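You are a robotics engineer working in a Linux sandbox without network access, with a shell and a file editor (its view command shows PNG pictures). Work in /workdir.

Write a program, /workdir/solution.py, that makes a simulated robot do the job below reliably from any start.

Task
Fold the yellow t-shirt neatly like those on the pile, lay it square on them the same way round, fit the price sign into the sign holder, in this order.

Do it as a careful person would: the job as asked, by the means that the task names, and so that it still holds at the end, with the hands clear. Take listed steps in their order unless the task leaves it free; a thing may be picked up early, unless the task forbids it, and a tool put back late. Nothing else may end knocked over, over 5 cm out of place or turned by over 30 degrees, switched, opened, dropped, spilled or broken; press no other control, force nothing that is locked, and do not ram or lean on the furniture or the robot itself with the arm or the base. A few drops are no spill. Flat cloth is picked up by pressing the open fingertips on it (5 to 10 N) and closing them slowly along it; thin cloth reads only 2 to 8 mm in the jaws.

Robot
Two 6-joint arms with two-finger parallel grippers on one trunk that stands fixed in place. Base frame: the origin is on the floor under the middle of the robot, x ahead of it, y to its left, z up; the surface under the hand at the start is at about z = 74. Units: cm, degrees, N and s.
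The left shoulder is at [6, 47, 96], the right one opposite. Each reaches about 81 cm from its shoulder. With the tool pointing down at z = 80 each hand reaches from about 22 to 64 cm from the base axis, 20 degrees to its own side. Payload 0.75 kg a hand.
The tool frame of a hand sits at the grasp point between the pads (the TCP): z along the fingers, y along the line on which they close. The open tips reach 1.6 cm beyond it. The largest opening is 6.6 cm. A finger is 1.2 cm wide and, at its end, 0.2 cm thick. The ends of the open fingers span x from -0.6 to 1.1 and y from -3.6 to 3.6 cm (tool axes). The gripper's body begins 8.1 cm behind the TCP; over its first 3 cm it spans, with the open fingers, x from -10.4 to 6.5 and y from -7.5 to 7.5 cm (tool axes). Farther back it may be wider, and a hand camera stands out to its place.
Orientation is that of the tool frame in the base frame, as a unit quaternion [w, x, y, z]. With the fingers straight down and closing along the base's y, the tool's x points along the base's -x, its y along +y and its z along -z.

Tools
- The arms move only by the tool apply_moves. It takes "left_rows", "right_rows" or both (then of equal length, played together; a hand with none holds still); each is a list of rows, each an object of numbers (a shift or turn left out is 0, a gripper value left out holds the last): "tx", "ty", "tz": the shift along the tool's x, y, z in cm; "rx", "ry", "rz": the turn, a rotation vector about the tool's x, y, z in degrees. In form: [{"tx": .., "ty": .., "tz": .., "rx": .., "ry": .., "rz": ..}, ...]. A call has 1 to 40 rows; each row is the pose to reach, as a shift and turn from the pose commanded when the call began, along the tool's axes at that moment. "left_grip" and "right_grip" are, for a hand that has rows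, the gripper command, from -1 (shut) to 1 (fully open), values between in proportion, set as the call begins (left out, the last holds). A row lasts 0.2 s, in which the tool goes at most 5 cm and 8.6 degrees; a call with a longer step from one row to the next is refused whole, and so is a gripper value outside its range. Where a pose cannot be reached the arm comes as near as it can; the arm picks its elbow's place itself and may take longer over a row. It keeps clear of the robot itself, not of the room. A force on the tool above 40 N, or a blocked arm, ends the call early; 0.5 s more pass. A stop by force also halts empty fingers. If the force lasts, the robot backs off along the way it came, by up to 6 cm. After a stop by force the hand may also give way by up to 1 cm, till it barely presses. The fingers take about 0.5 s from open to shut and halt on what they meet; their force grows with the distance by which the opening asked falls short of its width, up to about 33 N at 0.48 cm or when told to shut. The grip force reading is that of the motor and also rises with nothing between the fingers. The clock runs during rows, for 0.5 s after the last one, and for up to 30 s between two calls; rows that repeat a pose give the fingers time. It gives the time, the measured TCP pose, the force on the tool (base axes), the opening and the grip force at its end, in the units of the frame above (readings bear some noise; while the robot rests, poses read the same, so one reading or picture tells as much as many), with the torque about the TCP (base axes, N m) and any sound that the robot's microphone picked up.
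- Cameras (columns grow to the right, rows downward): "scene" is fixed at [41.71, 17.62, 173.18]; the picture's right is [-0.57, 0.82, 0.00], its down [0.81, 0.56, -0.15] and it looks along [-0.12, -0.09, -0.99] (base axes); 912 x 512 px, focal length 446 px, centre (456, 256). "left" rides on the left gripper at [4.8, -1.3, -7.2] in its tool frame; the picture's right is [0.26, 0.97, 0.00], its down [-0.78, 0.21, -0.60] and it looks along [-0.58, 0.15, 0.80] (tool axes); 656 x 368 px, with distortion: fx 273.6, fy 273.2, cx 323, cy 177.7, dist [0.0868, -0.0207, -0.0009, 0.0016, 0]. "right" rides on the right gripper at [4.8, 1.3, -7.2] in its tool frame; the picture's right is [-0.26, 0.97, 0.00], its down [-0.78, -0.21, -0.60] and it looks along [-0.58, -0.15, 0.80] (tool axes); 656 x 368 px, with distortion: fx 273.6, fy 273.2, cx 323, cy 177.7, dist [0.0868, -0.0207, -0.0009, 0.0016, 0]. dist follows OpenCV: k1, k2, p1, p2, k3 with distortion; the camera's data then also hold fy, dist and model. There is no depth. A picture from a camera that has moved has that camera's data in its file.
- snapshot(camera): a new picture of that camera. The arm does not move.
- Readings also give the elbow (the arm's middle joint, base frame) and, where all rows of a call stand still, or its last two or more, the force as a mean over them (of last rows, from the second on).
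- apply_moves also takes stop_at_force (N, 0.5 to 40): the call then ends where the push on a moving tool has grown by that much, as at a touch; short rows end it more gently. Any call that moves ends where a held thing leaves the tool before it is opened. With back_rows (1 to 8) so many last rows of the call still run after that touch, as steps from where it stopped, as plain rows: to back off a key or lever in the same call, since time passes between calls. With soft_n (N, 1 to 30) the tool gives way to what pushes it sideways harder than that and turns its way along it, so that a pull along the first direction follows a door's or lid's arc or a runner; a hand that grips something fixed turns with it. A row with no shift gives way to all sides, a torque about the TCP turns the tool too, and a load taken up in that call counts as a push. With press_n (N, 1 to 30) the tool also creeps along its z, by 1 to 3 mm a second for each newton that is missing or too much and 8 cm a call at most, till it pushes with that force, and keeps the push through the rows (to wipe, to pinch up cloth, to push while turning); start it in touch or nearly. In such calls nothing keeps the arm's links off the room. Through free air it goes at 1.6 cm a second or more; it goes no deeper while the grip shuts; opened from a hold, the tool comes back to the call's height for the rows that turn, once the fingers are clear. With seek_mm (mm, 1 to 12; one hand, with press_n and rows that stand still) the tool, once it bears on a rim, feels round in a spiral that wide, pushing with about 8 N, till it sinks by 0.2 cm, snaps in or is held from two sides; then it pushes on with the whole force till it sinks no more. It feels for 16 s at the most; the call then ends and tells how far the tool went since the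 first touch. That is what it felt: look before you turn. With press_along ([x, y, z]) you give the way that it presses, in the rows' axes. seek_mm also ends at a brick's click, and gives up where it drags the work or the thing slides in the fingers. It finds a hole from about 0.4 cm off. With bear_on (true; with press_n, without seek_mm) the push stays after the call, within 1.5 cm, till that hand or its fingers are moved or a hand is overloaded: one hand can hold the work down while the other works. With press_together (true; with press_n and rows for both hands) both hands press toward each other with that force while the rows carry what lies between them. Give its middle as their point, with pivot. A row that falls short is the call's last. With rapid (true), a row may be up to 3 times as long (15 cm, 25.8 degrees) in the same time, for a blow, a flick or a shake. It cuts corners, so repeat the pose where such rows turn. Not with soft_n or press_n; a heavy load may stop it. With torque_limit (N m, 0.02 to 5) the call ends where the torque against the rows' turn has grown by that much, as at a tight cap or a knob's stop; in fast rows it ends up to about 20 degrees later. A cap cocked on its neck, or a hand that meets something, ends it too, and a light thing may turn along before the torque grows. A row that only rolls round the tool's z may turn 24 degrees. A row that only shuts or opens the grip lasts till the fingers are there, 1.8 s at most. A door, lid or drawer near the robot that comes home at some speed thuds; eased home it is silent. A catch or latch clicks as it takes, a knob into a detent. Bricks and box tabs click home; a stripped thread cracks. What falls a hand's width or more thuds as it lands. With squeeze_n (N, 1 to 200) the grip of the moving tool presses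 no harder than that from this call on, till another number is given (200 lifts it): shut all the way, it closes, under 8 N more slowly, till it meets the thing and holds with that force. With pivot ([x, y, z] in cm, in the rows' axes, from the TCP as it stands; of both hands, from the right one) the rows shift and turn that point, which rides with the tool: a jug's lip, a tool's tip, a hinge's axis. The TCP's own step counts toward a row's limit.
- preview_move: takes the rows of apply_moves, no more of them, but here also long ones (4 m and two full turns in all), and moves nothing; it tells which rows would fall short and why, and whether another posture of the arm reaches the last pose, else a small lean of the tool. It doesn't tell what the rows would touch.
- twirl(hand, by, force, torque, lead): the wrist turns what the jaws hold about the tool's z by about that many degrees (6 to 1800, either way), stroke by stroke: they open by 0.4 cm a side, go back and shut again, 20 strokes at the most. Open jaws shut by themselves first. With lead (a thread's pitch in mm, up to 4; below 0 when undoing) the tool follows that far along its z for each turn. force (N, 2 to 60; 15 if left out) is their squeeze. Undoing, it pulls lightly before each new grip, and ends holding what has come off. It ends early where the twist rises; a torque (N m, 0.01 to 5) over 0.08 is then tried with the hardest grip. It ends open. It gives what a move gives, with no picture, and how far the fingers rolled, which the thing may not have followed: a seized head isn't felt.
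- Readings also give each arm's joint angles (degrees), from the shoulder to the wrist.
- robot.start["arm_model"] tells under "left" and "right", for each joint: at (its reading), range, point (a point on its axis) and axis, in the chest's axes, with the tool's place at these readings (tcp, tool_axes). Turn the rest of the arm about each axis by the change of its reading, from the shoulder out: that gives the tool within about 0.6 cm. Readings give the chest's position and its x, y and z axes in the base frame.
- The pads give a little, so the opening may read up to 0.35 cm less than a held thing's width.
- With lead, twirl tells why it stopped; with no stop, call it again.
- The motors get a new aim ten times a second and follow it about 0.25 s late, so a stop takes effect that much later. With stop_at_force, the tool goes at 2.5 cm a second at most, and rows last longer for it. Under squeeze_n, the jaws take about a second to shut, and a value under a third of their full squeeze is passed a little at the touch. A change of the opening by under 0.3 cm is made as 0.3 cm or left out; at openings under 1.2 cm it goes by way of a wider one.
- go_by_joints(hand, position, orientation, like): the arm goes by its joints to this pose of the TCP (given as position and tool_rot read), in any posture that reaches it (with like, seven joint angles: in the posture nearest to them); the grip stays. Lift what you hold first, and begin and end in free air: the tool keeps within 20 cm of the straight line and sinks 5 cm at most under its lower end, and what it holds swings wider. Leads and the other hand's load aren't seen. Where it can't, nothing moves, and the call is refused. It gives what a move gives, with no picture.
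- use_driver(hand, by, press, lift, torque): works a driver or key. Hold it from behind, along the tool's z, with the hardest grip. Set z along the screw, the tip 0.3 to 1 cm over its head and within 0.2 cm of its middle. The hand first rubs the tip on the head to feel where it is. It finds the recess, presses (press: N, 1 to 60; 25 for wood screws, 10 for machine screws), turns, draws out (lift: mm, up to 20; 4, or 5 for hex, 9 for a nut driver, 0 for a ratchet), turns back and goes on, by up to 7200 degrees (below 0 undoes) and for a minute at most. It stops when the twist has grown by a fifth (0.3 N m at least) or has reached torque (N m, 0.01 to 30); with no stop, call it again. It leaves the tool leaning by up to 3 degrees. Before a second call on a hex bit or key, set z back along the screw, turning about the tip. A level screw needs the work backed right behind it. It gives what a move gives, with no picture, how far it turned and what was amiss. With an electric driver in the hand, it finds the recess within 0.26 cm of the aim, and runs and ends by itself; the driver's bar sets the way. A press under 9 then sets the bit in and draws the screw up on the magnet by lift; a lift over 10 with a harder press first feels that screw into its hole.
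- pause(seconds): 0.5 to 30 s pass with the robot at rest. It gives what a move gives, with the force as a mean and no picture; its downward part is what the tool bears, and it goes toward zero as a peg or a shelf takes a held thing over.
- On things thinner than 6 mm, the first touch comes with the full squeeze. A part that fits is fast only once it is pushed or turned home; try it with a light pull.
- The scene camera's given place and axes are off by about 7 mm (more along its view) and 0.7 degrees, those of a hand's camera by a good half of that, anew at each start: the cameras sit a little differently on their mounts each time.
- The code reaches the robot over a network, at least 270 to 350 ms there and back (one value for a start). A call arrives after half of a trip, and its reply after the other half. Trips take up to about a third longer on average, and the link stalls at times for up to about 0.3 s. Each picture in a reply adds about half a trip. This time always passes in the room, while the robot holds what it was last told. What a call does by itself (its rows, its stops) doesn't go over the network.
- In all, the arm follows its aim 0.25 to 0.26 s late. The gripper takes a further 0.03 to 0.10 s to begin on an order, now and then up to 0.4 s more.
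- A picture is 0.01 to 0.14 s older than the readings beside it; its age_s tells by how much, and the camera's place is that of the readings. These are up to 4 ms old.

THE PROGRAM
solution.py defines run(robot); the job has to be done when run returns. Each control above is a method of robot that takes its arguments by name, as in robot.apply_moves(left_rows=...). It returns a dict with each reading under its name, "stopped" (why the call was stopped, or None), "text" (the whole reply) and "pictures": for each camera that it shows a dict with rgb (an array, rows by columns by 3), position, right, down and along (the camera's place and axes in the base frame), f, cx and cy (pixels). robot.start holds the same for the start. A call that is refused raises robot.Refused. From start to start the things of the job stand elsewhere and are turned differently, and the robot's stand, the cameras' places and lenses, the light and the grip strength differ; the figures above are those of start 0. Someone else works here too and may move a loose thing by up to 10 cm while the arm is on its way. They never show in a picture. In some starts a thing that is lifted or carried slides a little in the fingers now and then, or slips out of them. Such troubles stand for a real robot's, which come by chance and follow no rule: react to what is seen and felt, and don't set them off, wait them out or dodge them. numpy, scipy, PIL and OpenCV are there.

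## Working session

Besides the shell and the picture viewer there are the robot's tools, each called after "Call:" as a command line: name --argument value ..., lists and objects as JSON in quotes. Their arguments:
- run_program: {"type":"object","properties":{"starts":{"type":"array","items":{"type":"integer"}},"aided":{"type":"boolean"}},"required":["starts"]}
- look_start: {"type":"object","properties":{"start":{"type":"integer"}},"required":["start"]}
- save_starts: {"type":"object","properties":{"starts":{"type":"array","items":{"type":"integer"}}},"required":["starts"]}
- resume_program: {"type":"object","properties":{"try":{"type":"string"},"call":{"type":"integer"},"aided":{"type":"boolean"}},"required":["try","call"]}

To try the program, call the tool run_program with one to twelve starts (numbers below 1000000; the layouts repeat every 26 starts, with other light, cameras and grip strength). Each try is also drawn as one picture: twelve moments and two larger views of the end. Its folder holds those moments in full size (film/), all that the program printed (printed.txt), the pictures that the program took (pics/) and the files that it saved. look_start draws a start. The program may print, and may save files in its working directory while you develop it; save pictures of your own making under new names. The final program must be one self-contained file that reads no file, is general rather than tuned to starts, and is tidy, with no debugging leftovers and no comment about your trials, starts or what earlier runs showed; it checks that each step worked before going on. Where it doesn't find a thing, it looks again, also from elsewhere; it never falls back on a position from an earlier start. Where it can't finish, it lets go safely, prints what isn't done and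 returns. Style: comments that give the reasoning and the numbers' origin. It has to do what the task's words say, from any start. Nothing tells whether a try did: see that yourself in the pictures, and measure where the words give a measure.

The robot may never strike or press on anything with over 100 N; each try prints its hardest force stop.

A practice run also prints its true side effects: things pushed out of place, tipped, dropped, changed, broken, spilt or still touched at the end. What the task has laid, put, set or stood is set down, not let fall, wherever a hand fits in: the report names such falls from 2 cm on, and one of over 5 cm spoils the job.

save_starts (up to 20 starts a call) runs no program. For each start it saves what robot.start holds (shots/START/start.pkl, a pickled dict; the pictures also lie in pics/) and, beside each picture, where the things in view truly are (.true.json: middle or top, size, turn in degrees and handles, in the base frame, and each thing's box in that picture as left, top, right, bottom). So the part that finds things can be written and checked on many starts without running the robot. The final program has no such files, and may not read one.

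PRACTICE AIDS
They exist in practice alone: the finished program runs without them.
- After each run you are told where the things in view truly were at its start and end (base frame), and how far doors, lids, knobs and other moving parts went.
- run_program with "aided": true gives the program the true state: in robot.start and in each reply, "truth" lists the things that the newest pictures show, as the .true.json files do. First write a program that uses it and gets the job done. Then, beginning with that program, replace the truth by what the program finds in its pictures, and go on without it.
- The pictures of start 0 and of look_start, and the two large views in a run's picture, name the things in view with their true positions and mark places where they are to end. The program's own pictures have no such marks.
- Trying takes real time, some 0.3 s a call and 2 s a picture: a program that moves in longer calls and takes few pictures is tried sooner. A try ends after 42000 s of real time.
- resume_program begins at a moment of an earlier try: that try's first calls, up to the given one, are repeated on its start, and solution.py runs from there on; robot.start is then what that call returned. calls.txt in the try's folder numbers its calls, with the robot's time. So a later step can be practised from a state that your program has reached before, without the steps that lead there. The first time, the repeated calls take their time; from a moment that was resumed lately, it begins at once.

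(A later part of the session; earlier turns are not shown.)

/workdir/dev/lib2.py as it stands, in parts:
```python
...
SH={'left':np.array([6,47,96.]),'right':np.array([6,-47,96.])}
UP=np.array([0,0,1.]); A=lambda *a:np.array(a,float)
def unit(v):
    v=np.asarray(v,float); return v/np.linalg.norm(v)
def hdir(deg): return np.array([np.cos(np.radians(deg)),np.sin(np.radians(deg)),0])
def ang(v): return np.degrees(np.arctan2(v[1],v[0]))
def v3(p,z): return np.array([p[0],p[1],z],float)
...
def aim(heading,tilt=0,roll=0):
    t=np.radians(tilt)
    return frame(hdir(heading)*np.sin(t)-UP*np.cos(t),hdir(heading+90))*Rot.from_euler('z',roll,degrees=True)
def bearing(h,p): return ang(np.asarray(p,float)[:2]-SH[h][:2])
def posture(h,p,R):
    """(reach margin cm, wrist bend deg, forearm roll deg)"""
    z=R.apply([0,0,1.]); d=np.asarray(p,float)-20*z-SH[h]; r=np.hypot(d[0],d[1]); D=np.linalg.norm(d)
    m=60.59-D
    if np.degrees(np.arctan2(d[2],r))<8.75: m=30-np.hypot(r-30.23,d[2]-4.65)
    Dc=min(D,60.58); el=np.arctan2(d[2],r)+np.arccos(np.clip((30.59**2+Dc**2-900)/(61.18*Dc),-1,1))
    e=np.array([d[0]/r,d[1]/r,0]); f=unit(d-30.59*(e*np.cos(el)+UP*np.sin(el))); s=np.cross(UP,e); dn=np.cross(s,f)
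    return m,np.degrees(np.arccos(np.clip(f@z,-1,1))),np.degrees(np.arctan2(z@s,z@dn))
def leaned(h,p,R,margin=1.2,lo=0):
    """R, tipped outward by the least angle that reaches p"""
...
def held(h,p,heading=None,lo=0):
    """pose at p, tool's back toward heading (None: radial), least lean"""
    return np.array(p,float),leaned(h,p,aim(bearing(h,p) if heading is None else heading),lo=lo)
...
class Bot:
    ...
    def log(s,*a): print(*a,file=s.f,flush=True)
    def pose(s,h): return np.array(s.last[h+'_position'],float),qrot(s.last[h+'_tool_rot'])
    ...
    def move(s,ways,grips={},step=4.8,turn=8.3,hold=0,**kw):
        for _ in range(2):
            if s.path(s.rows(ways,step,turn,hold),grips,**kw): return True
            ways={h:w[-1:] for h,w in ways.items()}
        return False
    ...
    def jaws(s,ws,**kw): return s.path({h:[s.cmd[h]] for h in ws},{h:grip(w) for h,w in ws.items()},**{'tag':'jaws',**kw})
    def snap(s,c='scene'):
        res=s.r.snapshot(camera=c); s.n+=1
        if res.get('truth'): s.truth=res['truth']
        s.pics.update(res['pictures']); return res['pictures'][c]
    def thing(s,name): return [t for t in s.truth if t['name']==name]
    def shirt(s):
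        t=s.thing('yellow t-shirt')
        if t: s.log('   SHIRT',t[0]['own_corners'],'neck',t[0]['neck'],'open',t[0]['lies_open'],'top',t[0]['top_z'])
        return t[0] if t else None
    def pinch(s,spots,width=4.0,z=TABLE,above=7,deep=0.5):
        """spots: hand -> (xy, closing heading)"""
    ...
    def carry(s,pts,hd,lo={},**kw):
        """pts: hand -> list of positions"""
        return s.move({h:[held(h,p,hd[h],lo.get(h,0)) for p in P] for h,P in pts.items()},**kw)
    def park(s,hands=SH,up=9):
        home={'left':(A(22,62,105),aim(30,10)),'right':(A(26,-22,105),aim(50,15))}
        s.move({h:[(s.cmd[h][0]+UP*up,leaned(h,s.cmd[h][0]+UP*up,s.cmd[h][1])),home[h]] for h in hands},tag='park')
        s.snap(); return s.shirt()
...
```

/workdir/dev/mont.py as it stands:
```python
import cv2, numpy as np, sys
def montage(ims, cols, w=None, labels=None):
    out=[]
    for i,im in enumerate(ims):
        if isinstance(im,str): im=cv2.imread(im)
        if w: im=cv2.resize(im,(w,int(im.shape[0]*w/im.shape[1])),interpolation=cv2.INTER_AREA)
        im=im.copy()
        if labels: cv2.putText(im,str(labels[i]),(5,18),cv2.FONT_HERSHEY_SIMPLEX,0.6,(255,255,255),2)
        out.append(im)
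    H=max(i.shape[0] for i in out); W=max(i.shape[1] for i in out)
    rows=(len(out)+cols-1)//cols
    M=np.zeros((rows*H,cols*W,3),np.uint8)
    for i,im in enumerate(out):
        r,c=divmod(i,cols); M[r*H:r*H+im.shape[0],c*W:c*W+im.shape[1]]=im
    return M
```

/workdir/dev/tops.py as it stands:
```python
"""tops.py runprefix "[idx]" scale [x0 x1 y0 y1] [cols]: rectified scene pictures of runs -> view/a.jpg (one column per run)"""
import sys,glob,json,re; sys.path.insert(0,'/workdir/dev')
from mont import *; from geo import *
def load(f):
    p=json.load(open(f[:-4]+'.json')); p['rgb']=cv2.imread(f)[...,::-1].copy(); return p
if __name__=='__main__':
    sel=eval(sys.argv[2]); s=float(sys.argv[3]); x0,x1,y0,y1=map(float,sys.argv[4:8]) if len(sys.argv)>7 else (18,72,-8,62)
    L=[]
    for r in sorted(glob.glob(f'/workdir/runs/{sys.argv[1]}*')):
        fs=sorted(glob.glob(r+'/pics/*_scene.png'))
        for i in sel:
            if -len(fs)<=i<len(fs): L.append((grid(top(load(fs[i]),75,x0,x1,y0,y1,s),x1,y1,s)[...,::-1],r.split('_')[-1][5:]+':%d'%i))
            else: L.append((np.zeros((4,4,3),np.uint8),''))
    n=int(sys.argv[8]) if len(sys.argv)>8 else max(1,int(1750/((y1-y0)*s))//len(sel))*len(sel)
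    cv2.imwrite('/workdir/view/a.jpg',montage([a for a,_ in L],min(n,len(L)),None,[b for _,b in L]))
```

```bash
cd /workdir
cat dev/mock.py; cat > dev/e9.py <<'E'
def spread(b,hx,hy):
    t=b.shirt(); o=np.array(t['own_corners']); c=np.array(t['centre'])
    T=A(hx+2,min(hy+21,13.)); a=ang(o[2]-c)
    p=v3(c,77); _,R=held('left',p)
    b.move({'right':[(A(26,-22,105),aim(50,15))],'left':[(p+UP*14,leaned('left',p+UP*14,R))]})
    b.go('left',(p,R),tag='in'); b.jaws({'left':1.4})
    q=v3(T-11.4*hdir(-100)[:2],77.5); RT=Rot.from_euler('z',-100-a,degrees=True)*aim(bearing('left',p),0)
    b.go('left',(q,RT),tag='slide'); b.jaws({'left':4.3})
    t=b.park(['left'],14); o=np.array(t['own_corners']); c=np.array(t['centre'])
    pr=o[2][:2]-unit((o[2]-c)[:2])*0.8; d=unit((o[3]-c)[:2]); pl=o[3][:2]+d*0.2
    b.move({'right':[held('right',v3(pr,92))],'left':[held('left',v3(pl,92))]})
    b.pinch({'right':(pr,bearing('right',pr)+90),'left':(pl,ang(d)+90)})
    hd={'left':None,'right':None}; S=22.5
    b.move({'right':[held('right',A(42,8,z),lo=15) for z in (84,90,96)],'left':[held('left',A(44,22,110),lo=20),held('left',A(43,19,125),lo=50),held('left',A(42,16,139),lo=84)]},hold=4,tag='hang')
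    U=-68; u=hdir(U); l=hdir(U+90); xe=hx-8
    PA=A(xe+11,min(hy+15,16.5-(hx-33.5)*.42),0); H=PA-21*u+9*l
    def at(s,z): return H+u*s-l*S+UP*max(z,82 if xe>27 else 84),H+u*s+l*S+UP*z
    b.move({'right':[held('right',A(36,6,108),lo=15),held('right',at(2,116)[0],lo=15)],'left':[held('left',A(55,30,132),lo=66),held('left',at(2,115)[1],lo=20)]},hold=3,tag='level')
    b.snap(); b.shirt()
    P=[at(s,z) for s,z in [(0,109),(0,107.5),(6,104),(22,88),(22,85),(14,77.5)]]
    b.carry({'right':[p[0] for p in P],'left':[p[1] for p in P]},hd,lo={'right':15},step=3,tag='layfwd')
    held_=min(b.last[h+'_opening'] for h in SH)>.05
    b.jaws({h:4 for h in SH})
    t=b.park()
    if not held_: raise Exception('lost')
    return t
def strip(b,t,hx,hy,var):
    o=np.array(t['own_corners']); o[:,2]=0; l=unit(o[0]-o[1]); u=A(l[1],-l[0],0); n=v3(t['neck'],0)
    if np.linalg.norm(o[0]-o[1])<27: raise Exception('hem short')
    ls=unit(o[3]-o[2]); us=A(ls[1],-ls[0],0); wh=(8.5,7.5)[var]
    pl=(o[0]+o[1])/2-l*wh+u*1.5; pr=n-ls*9.0-us*2.0
    b.move({'right':[held('right',v3(pr,90))],'left':[held('left',v3(pl,90))]})
    hd=b.pinch({'right':(pr,ang(ls)),'left':(pl,ang(l))},3.5)
    if min(b.last[h+'_opening'] for h in SH)<.05: raise Exception('missed')
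    U=-97; hd={'right':None,'left':hd['left']+U-ang(u)}; u=hdir(U); l=hdir(U+90); d=38.5
    PA=A(hx-6.5,min(hy+19,19-(hx-33.5)*.5),0)
    def at(s,z,k=1.): return PA+l*s+UP*z,PA+l*s*k+UP*(z if k==1 else z-s*(1-k))-u*d
    def go(P,**kw): b.carry({'right':[p[0] for p in P],'left':[p[1] for p in P]},hd,lo={'right':15},**kw)
    go([(v3(pr,88),v3(pr+unit(pl-pr)*30,88)),at(4,113)],hold=3,tag='lift')
    k=(2*wh+1)/19
    go([at(3,108.5),at(8,105),at(19,93,k)],step=2.5,tag='lay1'); b.snap(); b.shirt()
    go([at(2,78.5),at(0,77)],step=2.5,tag='lay2')
    b.jaws({'left':3}); return b.park(['left']),PA
def place(b,t,PA,pile,var):
    n=v3(t['neck'],0); o=np.array(t['own_corners']); m=v3((o[0]+o[1])/2,0); u=unit(n-m); l=A(-u[1],u[0],0)
    B=n+l*7.3-u*2.2; b.go('left',held('left',v3(B,90)))
    hd=b.pinch({'left':(B,ang(u))},3.5); h0=hd['left']; hd['right']=None
    PA=v3(b.pose('right')[0],0); S=np.linalg.norm(B-PA)/2; M=(B+PA)/2; a0=ang(B-PA)-90; b.log('span',2*S,a0)
    a=pile['yaw']+90; pu=hdir(a); pl=hdir(a+90); N=v3(pile['centre'],0)-pu*11.45-pl*0.8
    def go(P,**kw):
        b.move({'right':[held('right',c-hdir(k+90)*S+UP*z,lo=15) for c,k,z in P],'left':[held('left',c+hdir(k+90)*S+UP*z,h0+k-a0) for c,k,z in P]},**kw)
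    def far(z):
        f=19.
        while min(posture(h,*held(h,N+pu*f+pl*S*s+UP*z))[0] for h,s in (('left',1),('right',-1)))<0.7: f-=.5
        return f
    go([(M-u*2,a0,88),(M-u*3,a0,105),(M-u*3,a0+20,122)],step=3.5,tag='up')
    go([(A(42,min(15,N[1]+20),0),a-20,124)],step=3.5,hold=2,tag='turn'); b.snap(); b.shirt()
    f=far(119); b.log('far',f,far(81))
    go([(N+pu*(f-3),a,123),(N+pu*f,a,120)],step=2.5,hold=5,tag='over'); b.snap(); b.shirt()
    go([(N+pu*f,a,117.5),(N+pu*(f-4),a,114.5),(N+pu*(f-19),a,99)],step=2.5,tag='hem'); b.snap(); b.shirt()
    g=min(far(81),f-1)
    go([(N+pu*(g-3),a,84.5),(N+pu*g,a,81.5)],step=2.5,tag='lay')
    b.jaws({h:2.5 for h in SH}); b.park()
def main(b):
    hx,hy=b.thing('sign holder')[0]['top'][:2]; var=int(b.thing('yellow t-shirt')[0]['centre'][0]*10)%2
    pile=max(b.thing('folded yellow t-shirt'),key=lambda t:t['centre'][2]); b.log('var',var)
    t=spread(b,hx,hy); t,PA=strip(b,t,hx,hy,var); place(b,t,PA,pile,var)
E
cat dev/lib2.py dev/e9.py > solution.py
```

```text
"""kinematic dry run of solution.py: catches code errors and over-long rows"""
import sys,os,json,pickle,runpy,copy,numpy as np
from scipy.spatial.transform import Rotation as Rot
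class Refused(Exception): pass
class Mock:
    Refused=Refused
    def __init__(s,n):
        s.start=pickle.load(open(f'/workdir/shots/{n}/start.pkl','rb')); T={}
        for c in ('scene','left','right'):
            for t in json.load(open(f'/workdir/shots/{n}/pics/000_{c}.true.json'))['things']: T[(t['name'],str(t.get('centre')))]=t
        s.start['truth']=list(T.values()); s.st={k:v for k,v in s.start.items() if k not in('pictures','arm_model')}; s.st['text']=''
    def apply_moves(s,**k):
        st=s.st=dict(s.st); f=3 if k.get('rapid') else 1; L=set()
        for h in('left','right'):
            if h+'_rows' not in k: continue
            rows=k[h+'_rows']; assert 1<=len(rows)<=40; L.add(len(rows))
            q=st[h+'_tool_rot']; R=Rot.from_quat([*q[1:],q[0]]); t0=np.zeros(3); r0=Rot.identity()
            for r in rows:
                t=np.array([r.get(a,0) for a in('tx','ty','tz')]); rr=Rot.from_rotvec([r.get(a,0) for a in('rx','ry','rz')],degrees=True)
                assert np.linalg.norm(t-t0)<=5*f+1e-3,('step',h,t-t0); assert np.degrees((r0.inv()*rr).magnitude())<=8.6*f+1e-3,('turn',h,np.degrees((r0.inv()*rr).magnitude()))
                t0,r0=t,rr
            st[h+'_position']=np.round(np.array(st[h+'_position'])+R.apply(t0),2).tolist(); q=(R*r0).as_quat(); st[h+'_tool_rot']=[q[3],*q[:3]]
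            if h+'_grip' in k: assert -1<=k[h+'_grip']<=1; st[h+'_opening']=round(max(.3,(k[h+'_grip']+1)*3.3),2)
        assert len(L)==1; st['clock']=round(st['clock']+L.pop()*.2+.9,1)
        return dict(st,pictures={})
    def snapshot(s,camera): return dict(s.st,pictures={camera:s.start['pictures'][camera]})
    def pause(s,seconds): return dict(s.st,pictures={})
if __name__=='__main__':
    os.makedirs('/tmp/mock',exist_ok=True); os.chdir('/tmp/mock')
    for n in sys.argv[1:]:
        m=Mock(int(n)); runpy.run_path('/workdir/solution.py')['run'](m)
        print(n,'ok',m.st['clock'],[l.strip() for l in open('log.txt') if 'REACH' in l] if os.path.exists('log.txt') else '')
```

```bash
cd /workdir; cat dev/lib2.py dev/e9.py | sed "s/if np.linalg.norm(o\[0\]-o\[1\])<27/if 0/" > solution.py; python3 dev/mock.py 0 5 19 18 2 6 22 | cut -c1-500; cat dev/lib2.py dev/e9.py > solution.py
```

```text
0 ok 99.3 ['REACH  right -10.1', 'REACH over right -12.7', 'REACH down right -15.2', 'REACH shut right -15.2', 'REACH hang right -13.5', 'REACH  right -13.1', 'REACH over right -15.3', 'REACH down right -17.8', 'REACH shut right -17.8', 'REACH lift right -16.9']
5 ok 99.9 ['REACH  right -17.1', 'REACH over right -19.3', 'REACH down right -22.0', 'REACH shut right -22.0', 'REACH hang right -19.8', 'REACH  right -21.8', 'REACH over right -23.6', 'REACH down right -26.4', 'REACH shut right -26.4', 'REACH lift right -25.2']
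19 ok 97.1 ['REACH  right -0.2', 'REACH over right -3.6', 'REACH down right -5.7', 'REACH shut right -5.7', 'REACH hang right -3.9', 'REACH  right -3.8', 'REACH over right -6.5', 'REACH down right -8.8', 'REACH shut right -8.8', 'REACH lift right -7.8']
18 ok 102.5 ['REACH  right -14.9', 'REACH over right -17.2', 'REACH down right -19.9', 'REACH shut right -19.9', 'REACH hang right -18.0', 'REACH  right -17.7', 'REACH over right -19.7', 'REACH down right -22.4', 'REACH shut right -22.4', 'REACH lift right -21.3']
2 ok 96.3 ['REACH down right -1.4', 'REACH shut right -1.4', 'REACH  right -0.2', 'REACH over right -3.2', 'REACH down right -5.3', 'REACH shut right -5.3', 'REACH lift right -4.4']
6 ok 97.5 ['REACH  right -4.3', 'REACH over right -7.3', 'REACH down right -9.6', 'REACH shut right -9.6', 'REACH hang right -7.4', 'REACH  right -7.0', 'REACH over right -9.6', 'REACH down right -11.9', 'REACH shut right -11.9', 'REACH lift right -11.1']
22 ok 101.7 ['REACH  right -11.2', 'REACH over right -13.7', 'REACH down right -16.2', 'REACH shut right -16.2', 'REACH hang right -14.6', 'REACH  right -12.0', 'REACH over right -14.4', 'REACH down right -17.0', 'REACH shut right -17.0', 'REACH lift right -16.0']
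```

Call:
run_program --starts '[0,5,19,2,6,22,10,11]' --aided true

```text
start 0: the program ran to its end; ended at 114 s after 45 calls; force stops 0; side effects: none; picture: runs/013_start0/film.png
truly, at the start (base frame, cm): yellow t-shirt middle [47.8, 38.2, 77.2], its own corners (two of the hem, then the upper outer ends) [[39.8, 35.8, 74.2], [46.5, 38.4, 74.2], [53.7, 28.5, 74.1], [41.3, 44.9, 74.1]], the middle of its top edge [55.8, 36.6, 74.5], 19% lying open; price sign middle [32.0, -7.2, 76.5], turned -63.0 degrees; sign holder top [33.5, 1.0, 74.6], turned -90.0 degrees; folded yellow t-shirt middle [50.3, 3.6, 77.1], turned -86.0 degrees; folded yellow t-shirt middle [50.3, 4.1, 75.0], turned -89.0 degrees; lacquer tin middle [41.0, -26.0, 77.1], turned 0.0 degrees
truly, at the end (base frame, cm): yellow t-shirt middle [50.7, 2.5, 80.6], its own corners (two of the hem, then the upper outer ends) [[59.6, 2.6, 78.4], [55.0, 2.2, 78.3], [49.0, -11.7, 75.6], [46.8, 9.4, 79.1]], the middle of its top edge [53.6, 3.0, 80.9], 24% lying open; price sign middle [32.0, -7.2, 76.5], turned -63.0 degrees; sign holder top [33.5, 1.0, 74.6], turned -90.0 degrees; lacquer tin middle [41.0, -26.0, 77.1], turned 0.0 degrees; lacquer tin middle [42.0, -36.0, 77.1], turned 0.0 degrees; striped napkin middle [45.9, 71.3, 76.5], its own corners [[38.1, 72.8, 74.1], [42.1, 65.0, 74.2], [41.5, 62.2, 74.1], [56.1, 75.6, 75.0]], 19% lying open; lacquer tin middle [40.5, -46.0, 77.1], turned 0.0 degrees

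start 5: the program ran to its end; ended at 108 s after 46 calls; force stops 0; side effects: none; picture: runs/013_start5/film.png
truly, at the start (base frame, cm): yellow t-shirt middle [53.8, 39.2, 77.2], its own corners (two of the hem, then the upper outer ends) [[46.8, 34.7, 74.2], [52.4, 39.1, 74.2], [62.2, 31.6, 74.1], [45.6, 43.8, 74.1]], the middle of its top edge [61.9, 40.0, 74.5], 19% lying open; price sign middle [45.0, -11.0, 76.5], turned -122.0 degrees; sign holder top [38.5, 1.0, 74.6], turned -90.0 degrees; folded yellow t-shirt middle [58.0, 4.3, 77.1], turned -89.0 degrees; folded yellow t-shirt middle [57.8, 4.6, 75.0], turned -92.0 degrees; lacquer tin middle [46.0, -26.0, 77.1], turned 0.0 degrees; lacquer tin middle [47.0, -36.0, 77.1], turned 0.0 degrees
truly, at the end (base frame, cm): yellow t-shirt middle [61.2, -4.7, 78.6], its own corners (two of the hem, then the upper outer ends) [[52.4, 2.6, 78.8], [67.2, -3.4, 78.3], [52.5, -5.4, 81.2], [72.8, -7.2, 75.0]], the middle of its top edge [53.8, -7.5, 74.9], 24% lying open; price sign middle [45.0, -11.0, 76.5], turned -122.0 degrees; sign holder top [38.5, 1.0, 74.6], turned -90.0 degrees; lacquer tin middle [46.0, -26.0, 77.1], turned 0.0 degrees; lacquer tin middle [47.0, -36.0, 77.1], turned 0.0 degrees; striped napkin middle [50.9, 71.3, 76.5], its own corners [[43.1, 72.8, 74.1], [47.1, 65.0, 74.2], [46.5, 62.2, 74.1], [61.1, 75.6, 75.0]], 19% lying open; lacquer tin middle [45.5, -46.0, 77.1], turned 0.0 degrees

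start 19: the program ran to its end; ended at 118 s after 49 calls; force stops 0; side effects: none; picture: runs/013_start19/film.png
truly, at the start (base frame, cm): yellow t-shirt middle [60.5, 17.1, 77.2], its own corners (two of the hem, then the upper outer ends) [[52.3, 16.2, 74.2], [59.3, 17.6, 74.2], [64.7, 6.5, 74.1], [55.3, 24.9, 74.1]], the middle of its top edge [68.1, 14.2, 74.5], 19% lying open; price sign middle [34.6, -15.6, 76.5], turned -66.0 degrees; sign holder top [38.5, -14.0, 74.6], turned -90.0 degrees; folded yellow t-shirt middle [57.4, -16.0, 77.1], turned -83.0 degrees; folded yellow t-shirt middle [57.5, -15.3, 75.0], turned -86.0 degrees
truly, at the end (base frame, cm): yellow t-shirt middle [51.9, -18.6, 79.8], its own corners (two of the hem, then the upper outer ends) [[58.3, -9.0, 79.1], [55.2, -21.9, 78.3], [45.0, -26.0, 79.6], [50.4, -12.9, 80.4]], the middle of its top edge [56.4, -17.8, 80.8], 25% lying open; price sign middle [34.6, -15.6, 76.5], turned -66.0 degrees; sign holder top [38.5, -14.0, 74.6], turned -90.0 degrees; folded yellow t-shirt middle [57.4, -16.0, 77.1], turned -83.0 degrees; folded yellow t-shirt middle [57.5, -15.3, 75.0], turned -86.0 degrees; lacquer tin middle [46.0, -41.0, 77.1], turned 0.0 degrees; ink tin middle [80.0, -25.5, 77.1], turned -90.0 degrees; ink tin middle [95.0, -24.0, 77.1], turned -90.0 degrees; ink tin middle [96.0, -11.0, 77.1], turned -90.0 degrees; ink tin middle [96.5, 3.0, 77.1], turned -90.0 degrees

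start 2: the program ran to its end; ended at 59 s after 24 calls; force stops 1, the hardest at 40 N; side effects: none; picture: runs/013_start2/film.png
truly, at the start (base frame, cm): yellow t-shirt middle [53.9, 14.6, 77.2], its own corners (two of the hem, then the upper outer ends) [[45.9, 12.1, 74.2], [52.5, 14.8, 74.2], [60.0, 5.0, 74.1], [47.2, 21.2, 74.1]], the middle of its top edge [61.9, 13.2, 74.5], 19% lying open; price sign middle [37.7, -30.6, 76.5], turned -76.0 degrees; sign holder top [33.5, -19.0, 74.6], turned -90.0 degrees; folded yellow t-shirt middle [55.6, -19.7, 77.1], turned -88.0 degrees; folded yellow t-shirt middle [55.5, -19.4, 75.0], turned -91.0 degrees; lacquer tin middle [41.0, -46.0, 77.1], turned 0.0 degrees; lacquer tin middle [42.0, -56.0, 77.1], turned 0.0 degrees
truly, at the end (base frame, cm): yellow t-shirt middle [42.8, 7.2, 75.2], its own corners (two of the hem, then the upper outer ends) [[56.1, 17.7, 74.4], [26.4, 16.7, 74.9], [22.1, -1.9, 72.2], [63.7, 11.5, 76.3]], the middle of its top edge [43.6, -0.2, 74.8], 45% lying open; price sign middle [37.7, -30.6, 76.5], turned -76.0 degrees; sign holder top [33.5, -19.0, 74.6], turned -90.0 degrees; folded yellow t-shirt middle [55.5, -19.4, 75.0], turned -91.0 degrees; folded yellow t-shirt middle [55.6, -19.7, 77.1], turned -88.0 degrees; striped napkin middle [45.9, 51.3, 76.5], its own corners [[38.1, 52.8, 74.1], [42.0, 45.0, 74.2], [41.5, 42.2, 74.1], [56.1, 55.6, 75.0]], 19% lying open; cinnamon tin middle [65.0, 40.0, 76.3], turned -90.0 degrees; chocolate pack middle [65.0, 45.5, 76.5], turned 0.0 degrees; lacquer tin middle [41.0, -46.0, 77.1], turned 0.0 degrees; ink tin middle [75.0, -30.5, 77.1], turned -90.0 degrees; chocolate cup middle [65.0, 52.5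, 76.6], turned -90.0 degrees
EXC Exception('missed')

start 6: the program ran to its end; ended at 46 s after 19 calls; force stops 0; side effects: fair tee on the floor; picture: runs/013_start6/film.png
truly, at the start (base frame, cm): yellow t-shirt middle [59.9, 24.5, 77.2], its own corners (two of the hem, then the upper outer ends) [[51.6, 24.1, 74.2], [58.7, 25.0, 74.2], [63.3, 13.6, 74.1], [55.2, 32.6, 74.1]], the middle of its top edge [67.3, 21.0, 74.5], 19% lying open; price sign middle [36.8, -11.0, 76.5], turned -74.0 degrees; sign holder top [38.5, -4.0, 74.6], turned -90.0 degrees; folded yellow t-shirt middle [57.5, 2.2, 77.1], turned -90.0 degrees; folded yellow t-shirt middle [57.3, 2.4, 75.0], turned -92.0 degrees; lacquer tin middle [46.0, -31.0, 77.1], turned 0.0 degrees; lacquer tin middle [47.0, -41.0, 77.1], turned 0.0 degrees
truly, at the end (base frame, cm): yellow t-shirt middle [28.3, 10.6, 3.1], its own corners (two of the hem, then the upper outer ends) [[25.7, 11.2, 0.2], [24.6, 16.1, 0.3], [26.9, 14.1, 7.2], [25.6, 8.3, 0.1]], the middle of its top edge [21.4, 15.0, 1.2], 14% lying open; price sign middle [36.8, -11.0, 76.5], turned -74.0 degrees; sign holder top [38.5, -4.0, 74.6], turned -90.0 degrees; lacquer tin middle [46.0, -31.0, 77.1], turned 0.0 degrees; lacquer tin middle [47.0, -41.0, 77.1], turned 0.0 degrees; striped napkin middle [50.9, 66.3, 76.5], its own corners [[43.1, 67.8, 74.1], [47.1, 60.0, 74.2], [46.5, 57.2, 74.1], [61.1, 70.6, 75.0]], 19% lying open; lacquer tin middle [45.5, -51.0, 77.1], turned 0.0 degrees
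EXC Exception('lost')

start 22: the program ran to its end; ended at 114 s after 44 calls; force stops 0; side effects: none; picture: runs/013_start22/film.png
truly, at the start (base frame, cm): yellow t-shirt middle [62.4, 34.2, 77.2], its own corners (two of the hem, then the upper outer ends) [[54.2, 35.8, 74.2], [61.3, 35.0, 74.2], [63.1, 22.8, 74.1], [59.7, 43.2, 74.1]], the middle of its top edge [68.7, 29.1, 74.5], 19% lying open; price sign middle [34.7, -16.5, 76.5], turned -102.0 degrees; sign holder top [38.5, -4.0, 74.6], turned -90.0 degrees; lacquer tin middle [46.0, -31.0, 77.1], turned 0.0 degrees; folded yellow t-shirt middle [60.7, -5.4, 77.1], turned -97.0 degrees; folded yellow t-shirt middle [60.5, -5.7, 75.0], turned -100.0 degrees; lacquer tin middle [47.0, -41.0, 77.1], turned 0.0 degrees; cinnamon tin middle [70.0, 55.0, 76.3], turned -90.0 degrees; striped napkin middle [50.9, 66.3, 76.5], its own corners [[43.0, 67.8, 74.1], [47.0, 60.0, 74.2], [46.5, 57.3, 74.1], [61.0, 70.6, 75.0]], 19% lying open; chocolate pack middle [70.0, 60.5, 76.5], turned 0.0 degrees
truly, at the end (base frame, cm): yellow t-shirt middle [60.0, -14.1, 79.0], its own corners (two of the hem, then the upper outer ends) [[57.2, -4.1, 78.3], [61.1, -20.3, 74.1], [49.8, -11.3, 79.1], [65.0, -20.0, 74.1]], the middle of its top edge [55.5, -18.7, 77.1], 24% lying open; price sign middle [34.7, -16.5, 76.5], turned -102.0 degrees; sign holder top [38.5, -4.0, 74.6], turned -90.0 degrees; lacquer tin middle [46.0, -31.0, 77.1], turned 0.0 degrees; lacquer tin middle [47.0, -41.0, 77.1], turned 0.0 degrees; striped napkin middle [50.9, 66.3, 76.5], its own corners [[43.0, 67.8, 74.1], [47.0, 60.0, 74.2], [46.5, 57.3, 74.1], [61.0, 70.6, 75.0]], 19% lying open; lacquer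 tin middle [45.5, -51.0, 77.1], turned 0.0 degrees

start 10: the program ran to its end; ended at 61 s after 25 calls; force stops 1, the hardest at 40 N; side effects: none; picture: runs/013_start10/film.png
truly, at the start (base frame, cm): yellow t-shirt middle [62.5, 32.0, 77.2], its own corners (two of the hem, then the upper outer ends) [[54.5, 29.6, 74.2], [61.2, 32.2, 74.2], [68.5, 22.3, 74.1], [55.9, 38.6, 74.1]], the middle of its top edge [70.5, 30.5, 74.5], 19% lying open; price sign middle [38.0, -10.9, 76.5], turned -93.0 degrees; sign holder top [38.5, -4.0, 74.6], turned -90.0 degrees; folded yellow t-shirt middle [55.5, -2.1, 77.1], turned -68.0 degrees; folded yellow t-shirt middle [55.2, -1.8, 75.0], turned -70.0 degrees; lacquer tin middle [46.0, -31.0, 77.1], turned 0.0 degrees
truly, at the end (base frame, cm): yellow t-shirt middle [46.3, 19.6, 75.6], its own corners (two of the hem, then the upper outer ends) [[49.6, 30.4, 74.2], [28.9, 12.9, 71.8], [26.7, 12.9, 75.7], [66.2, 30.2, 74.1]], the middle of its top edge [49.8, 14.2, 74.2], 31% lying open; price sign middle [38.0, -10.9, 76.5], turned -93.0 degrees; sign holder top [38.5, -4.0, 74.6], turned -90.0 degrees; folded yellow t-shirt middle [55.5, -2.1, 77.1], turned -68.0 degrees; folded yellow t-shirt middle [55.2, -1.8, 75.0], turned -70.0 degrees; lacquer tin middle [46.0, -31.0, 77.1], turned 0.0 degrees
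EXC Exception('missed')

start 11: the program ran to its end; ended at 109 s after 44 calls; force stops 0; side effects: none; picture: runs/013_start11/film.png
truly, at the start (base frame, cm): yellow t-shirt middle [52.9, 33.4, 77.2], its own corners (two of the hem, then the upper outer ends) [[45.1, 30.4, 74.2], [51.6, 33.5, 74.2], [59.6, 24.1, 74.1], [45.8, 39.5, 74.1]], the middle of its top edge [61.0, 32.4, 74.5], 19% lying open; price sign middle [38.1, -16.8, 76.5], turned -93.0 degrees; sign holder top [38.5, -4.0, 74.6], turned -90.0 degrees; folded yellow t-shirt middle [57.9, -4.0, 77.1], turned -88.0 degrees; folded yellow t-shirt middle [57.7, -3.7, 75.0], turned -91.0 degrees; lacquer tin middle [46.0, -31.0, 77.1], turned 0.0 degrees; lacquer tin middle [47.0, -41.0, 77.1], turned 0.0 degrees
truly, at the end (base frame, cm): yellow t-shirt middle [58.7, -5.4, 79.3], its own corners (two of the hem, then the upper outer ends) [[66.9, 4.6, 75.7], [64.9, -11.9, 78.3], [50.4, -7.4, 81.1], [53.4, 6.6, 79.2]], the middle of its top edge [64.6, -5.2, 80.8], 32% lying open; price sign middle [38.1, -16.8, 76.5], turned -93.0 degrees; sign holder top [38.5, -4.0, 74.6], turned -90.0 degrees; lacquer tin middle [46.0, -31.0, 77.1], turned 0.0 degrees; lacquer tin middle [47.0, -41.0, 77.1], turned 0.0 degrees; striped napkin middle [50.9, 66.3, 76.5], its own corners [[43.0, 67.8, 74.1], [47.0, 60.0, 74.2], [46.5, 57.3, 74.1], [61.0, 70.6, 75.0]], 19% lying open
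```

```bash
cd /workdir; python3 dev/tops.py 013 "[3,5,-2,-1]" 4.6 15 80 -28 62 4; cp view/a.jpg view/b.jpg; python3 - <<'E'
import cv2
im=cv2.imread('/workdir/view/b.jpg'); h=im.shape[0]//2
cv2.imwrite('/workdir/view/a.jpg',im[:h]); cv2.imwrite('/workdir/view/b.jpg',im[h:])
E
```

```text
(no output)
```

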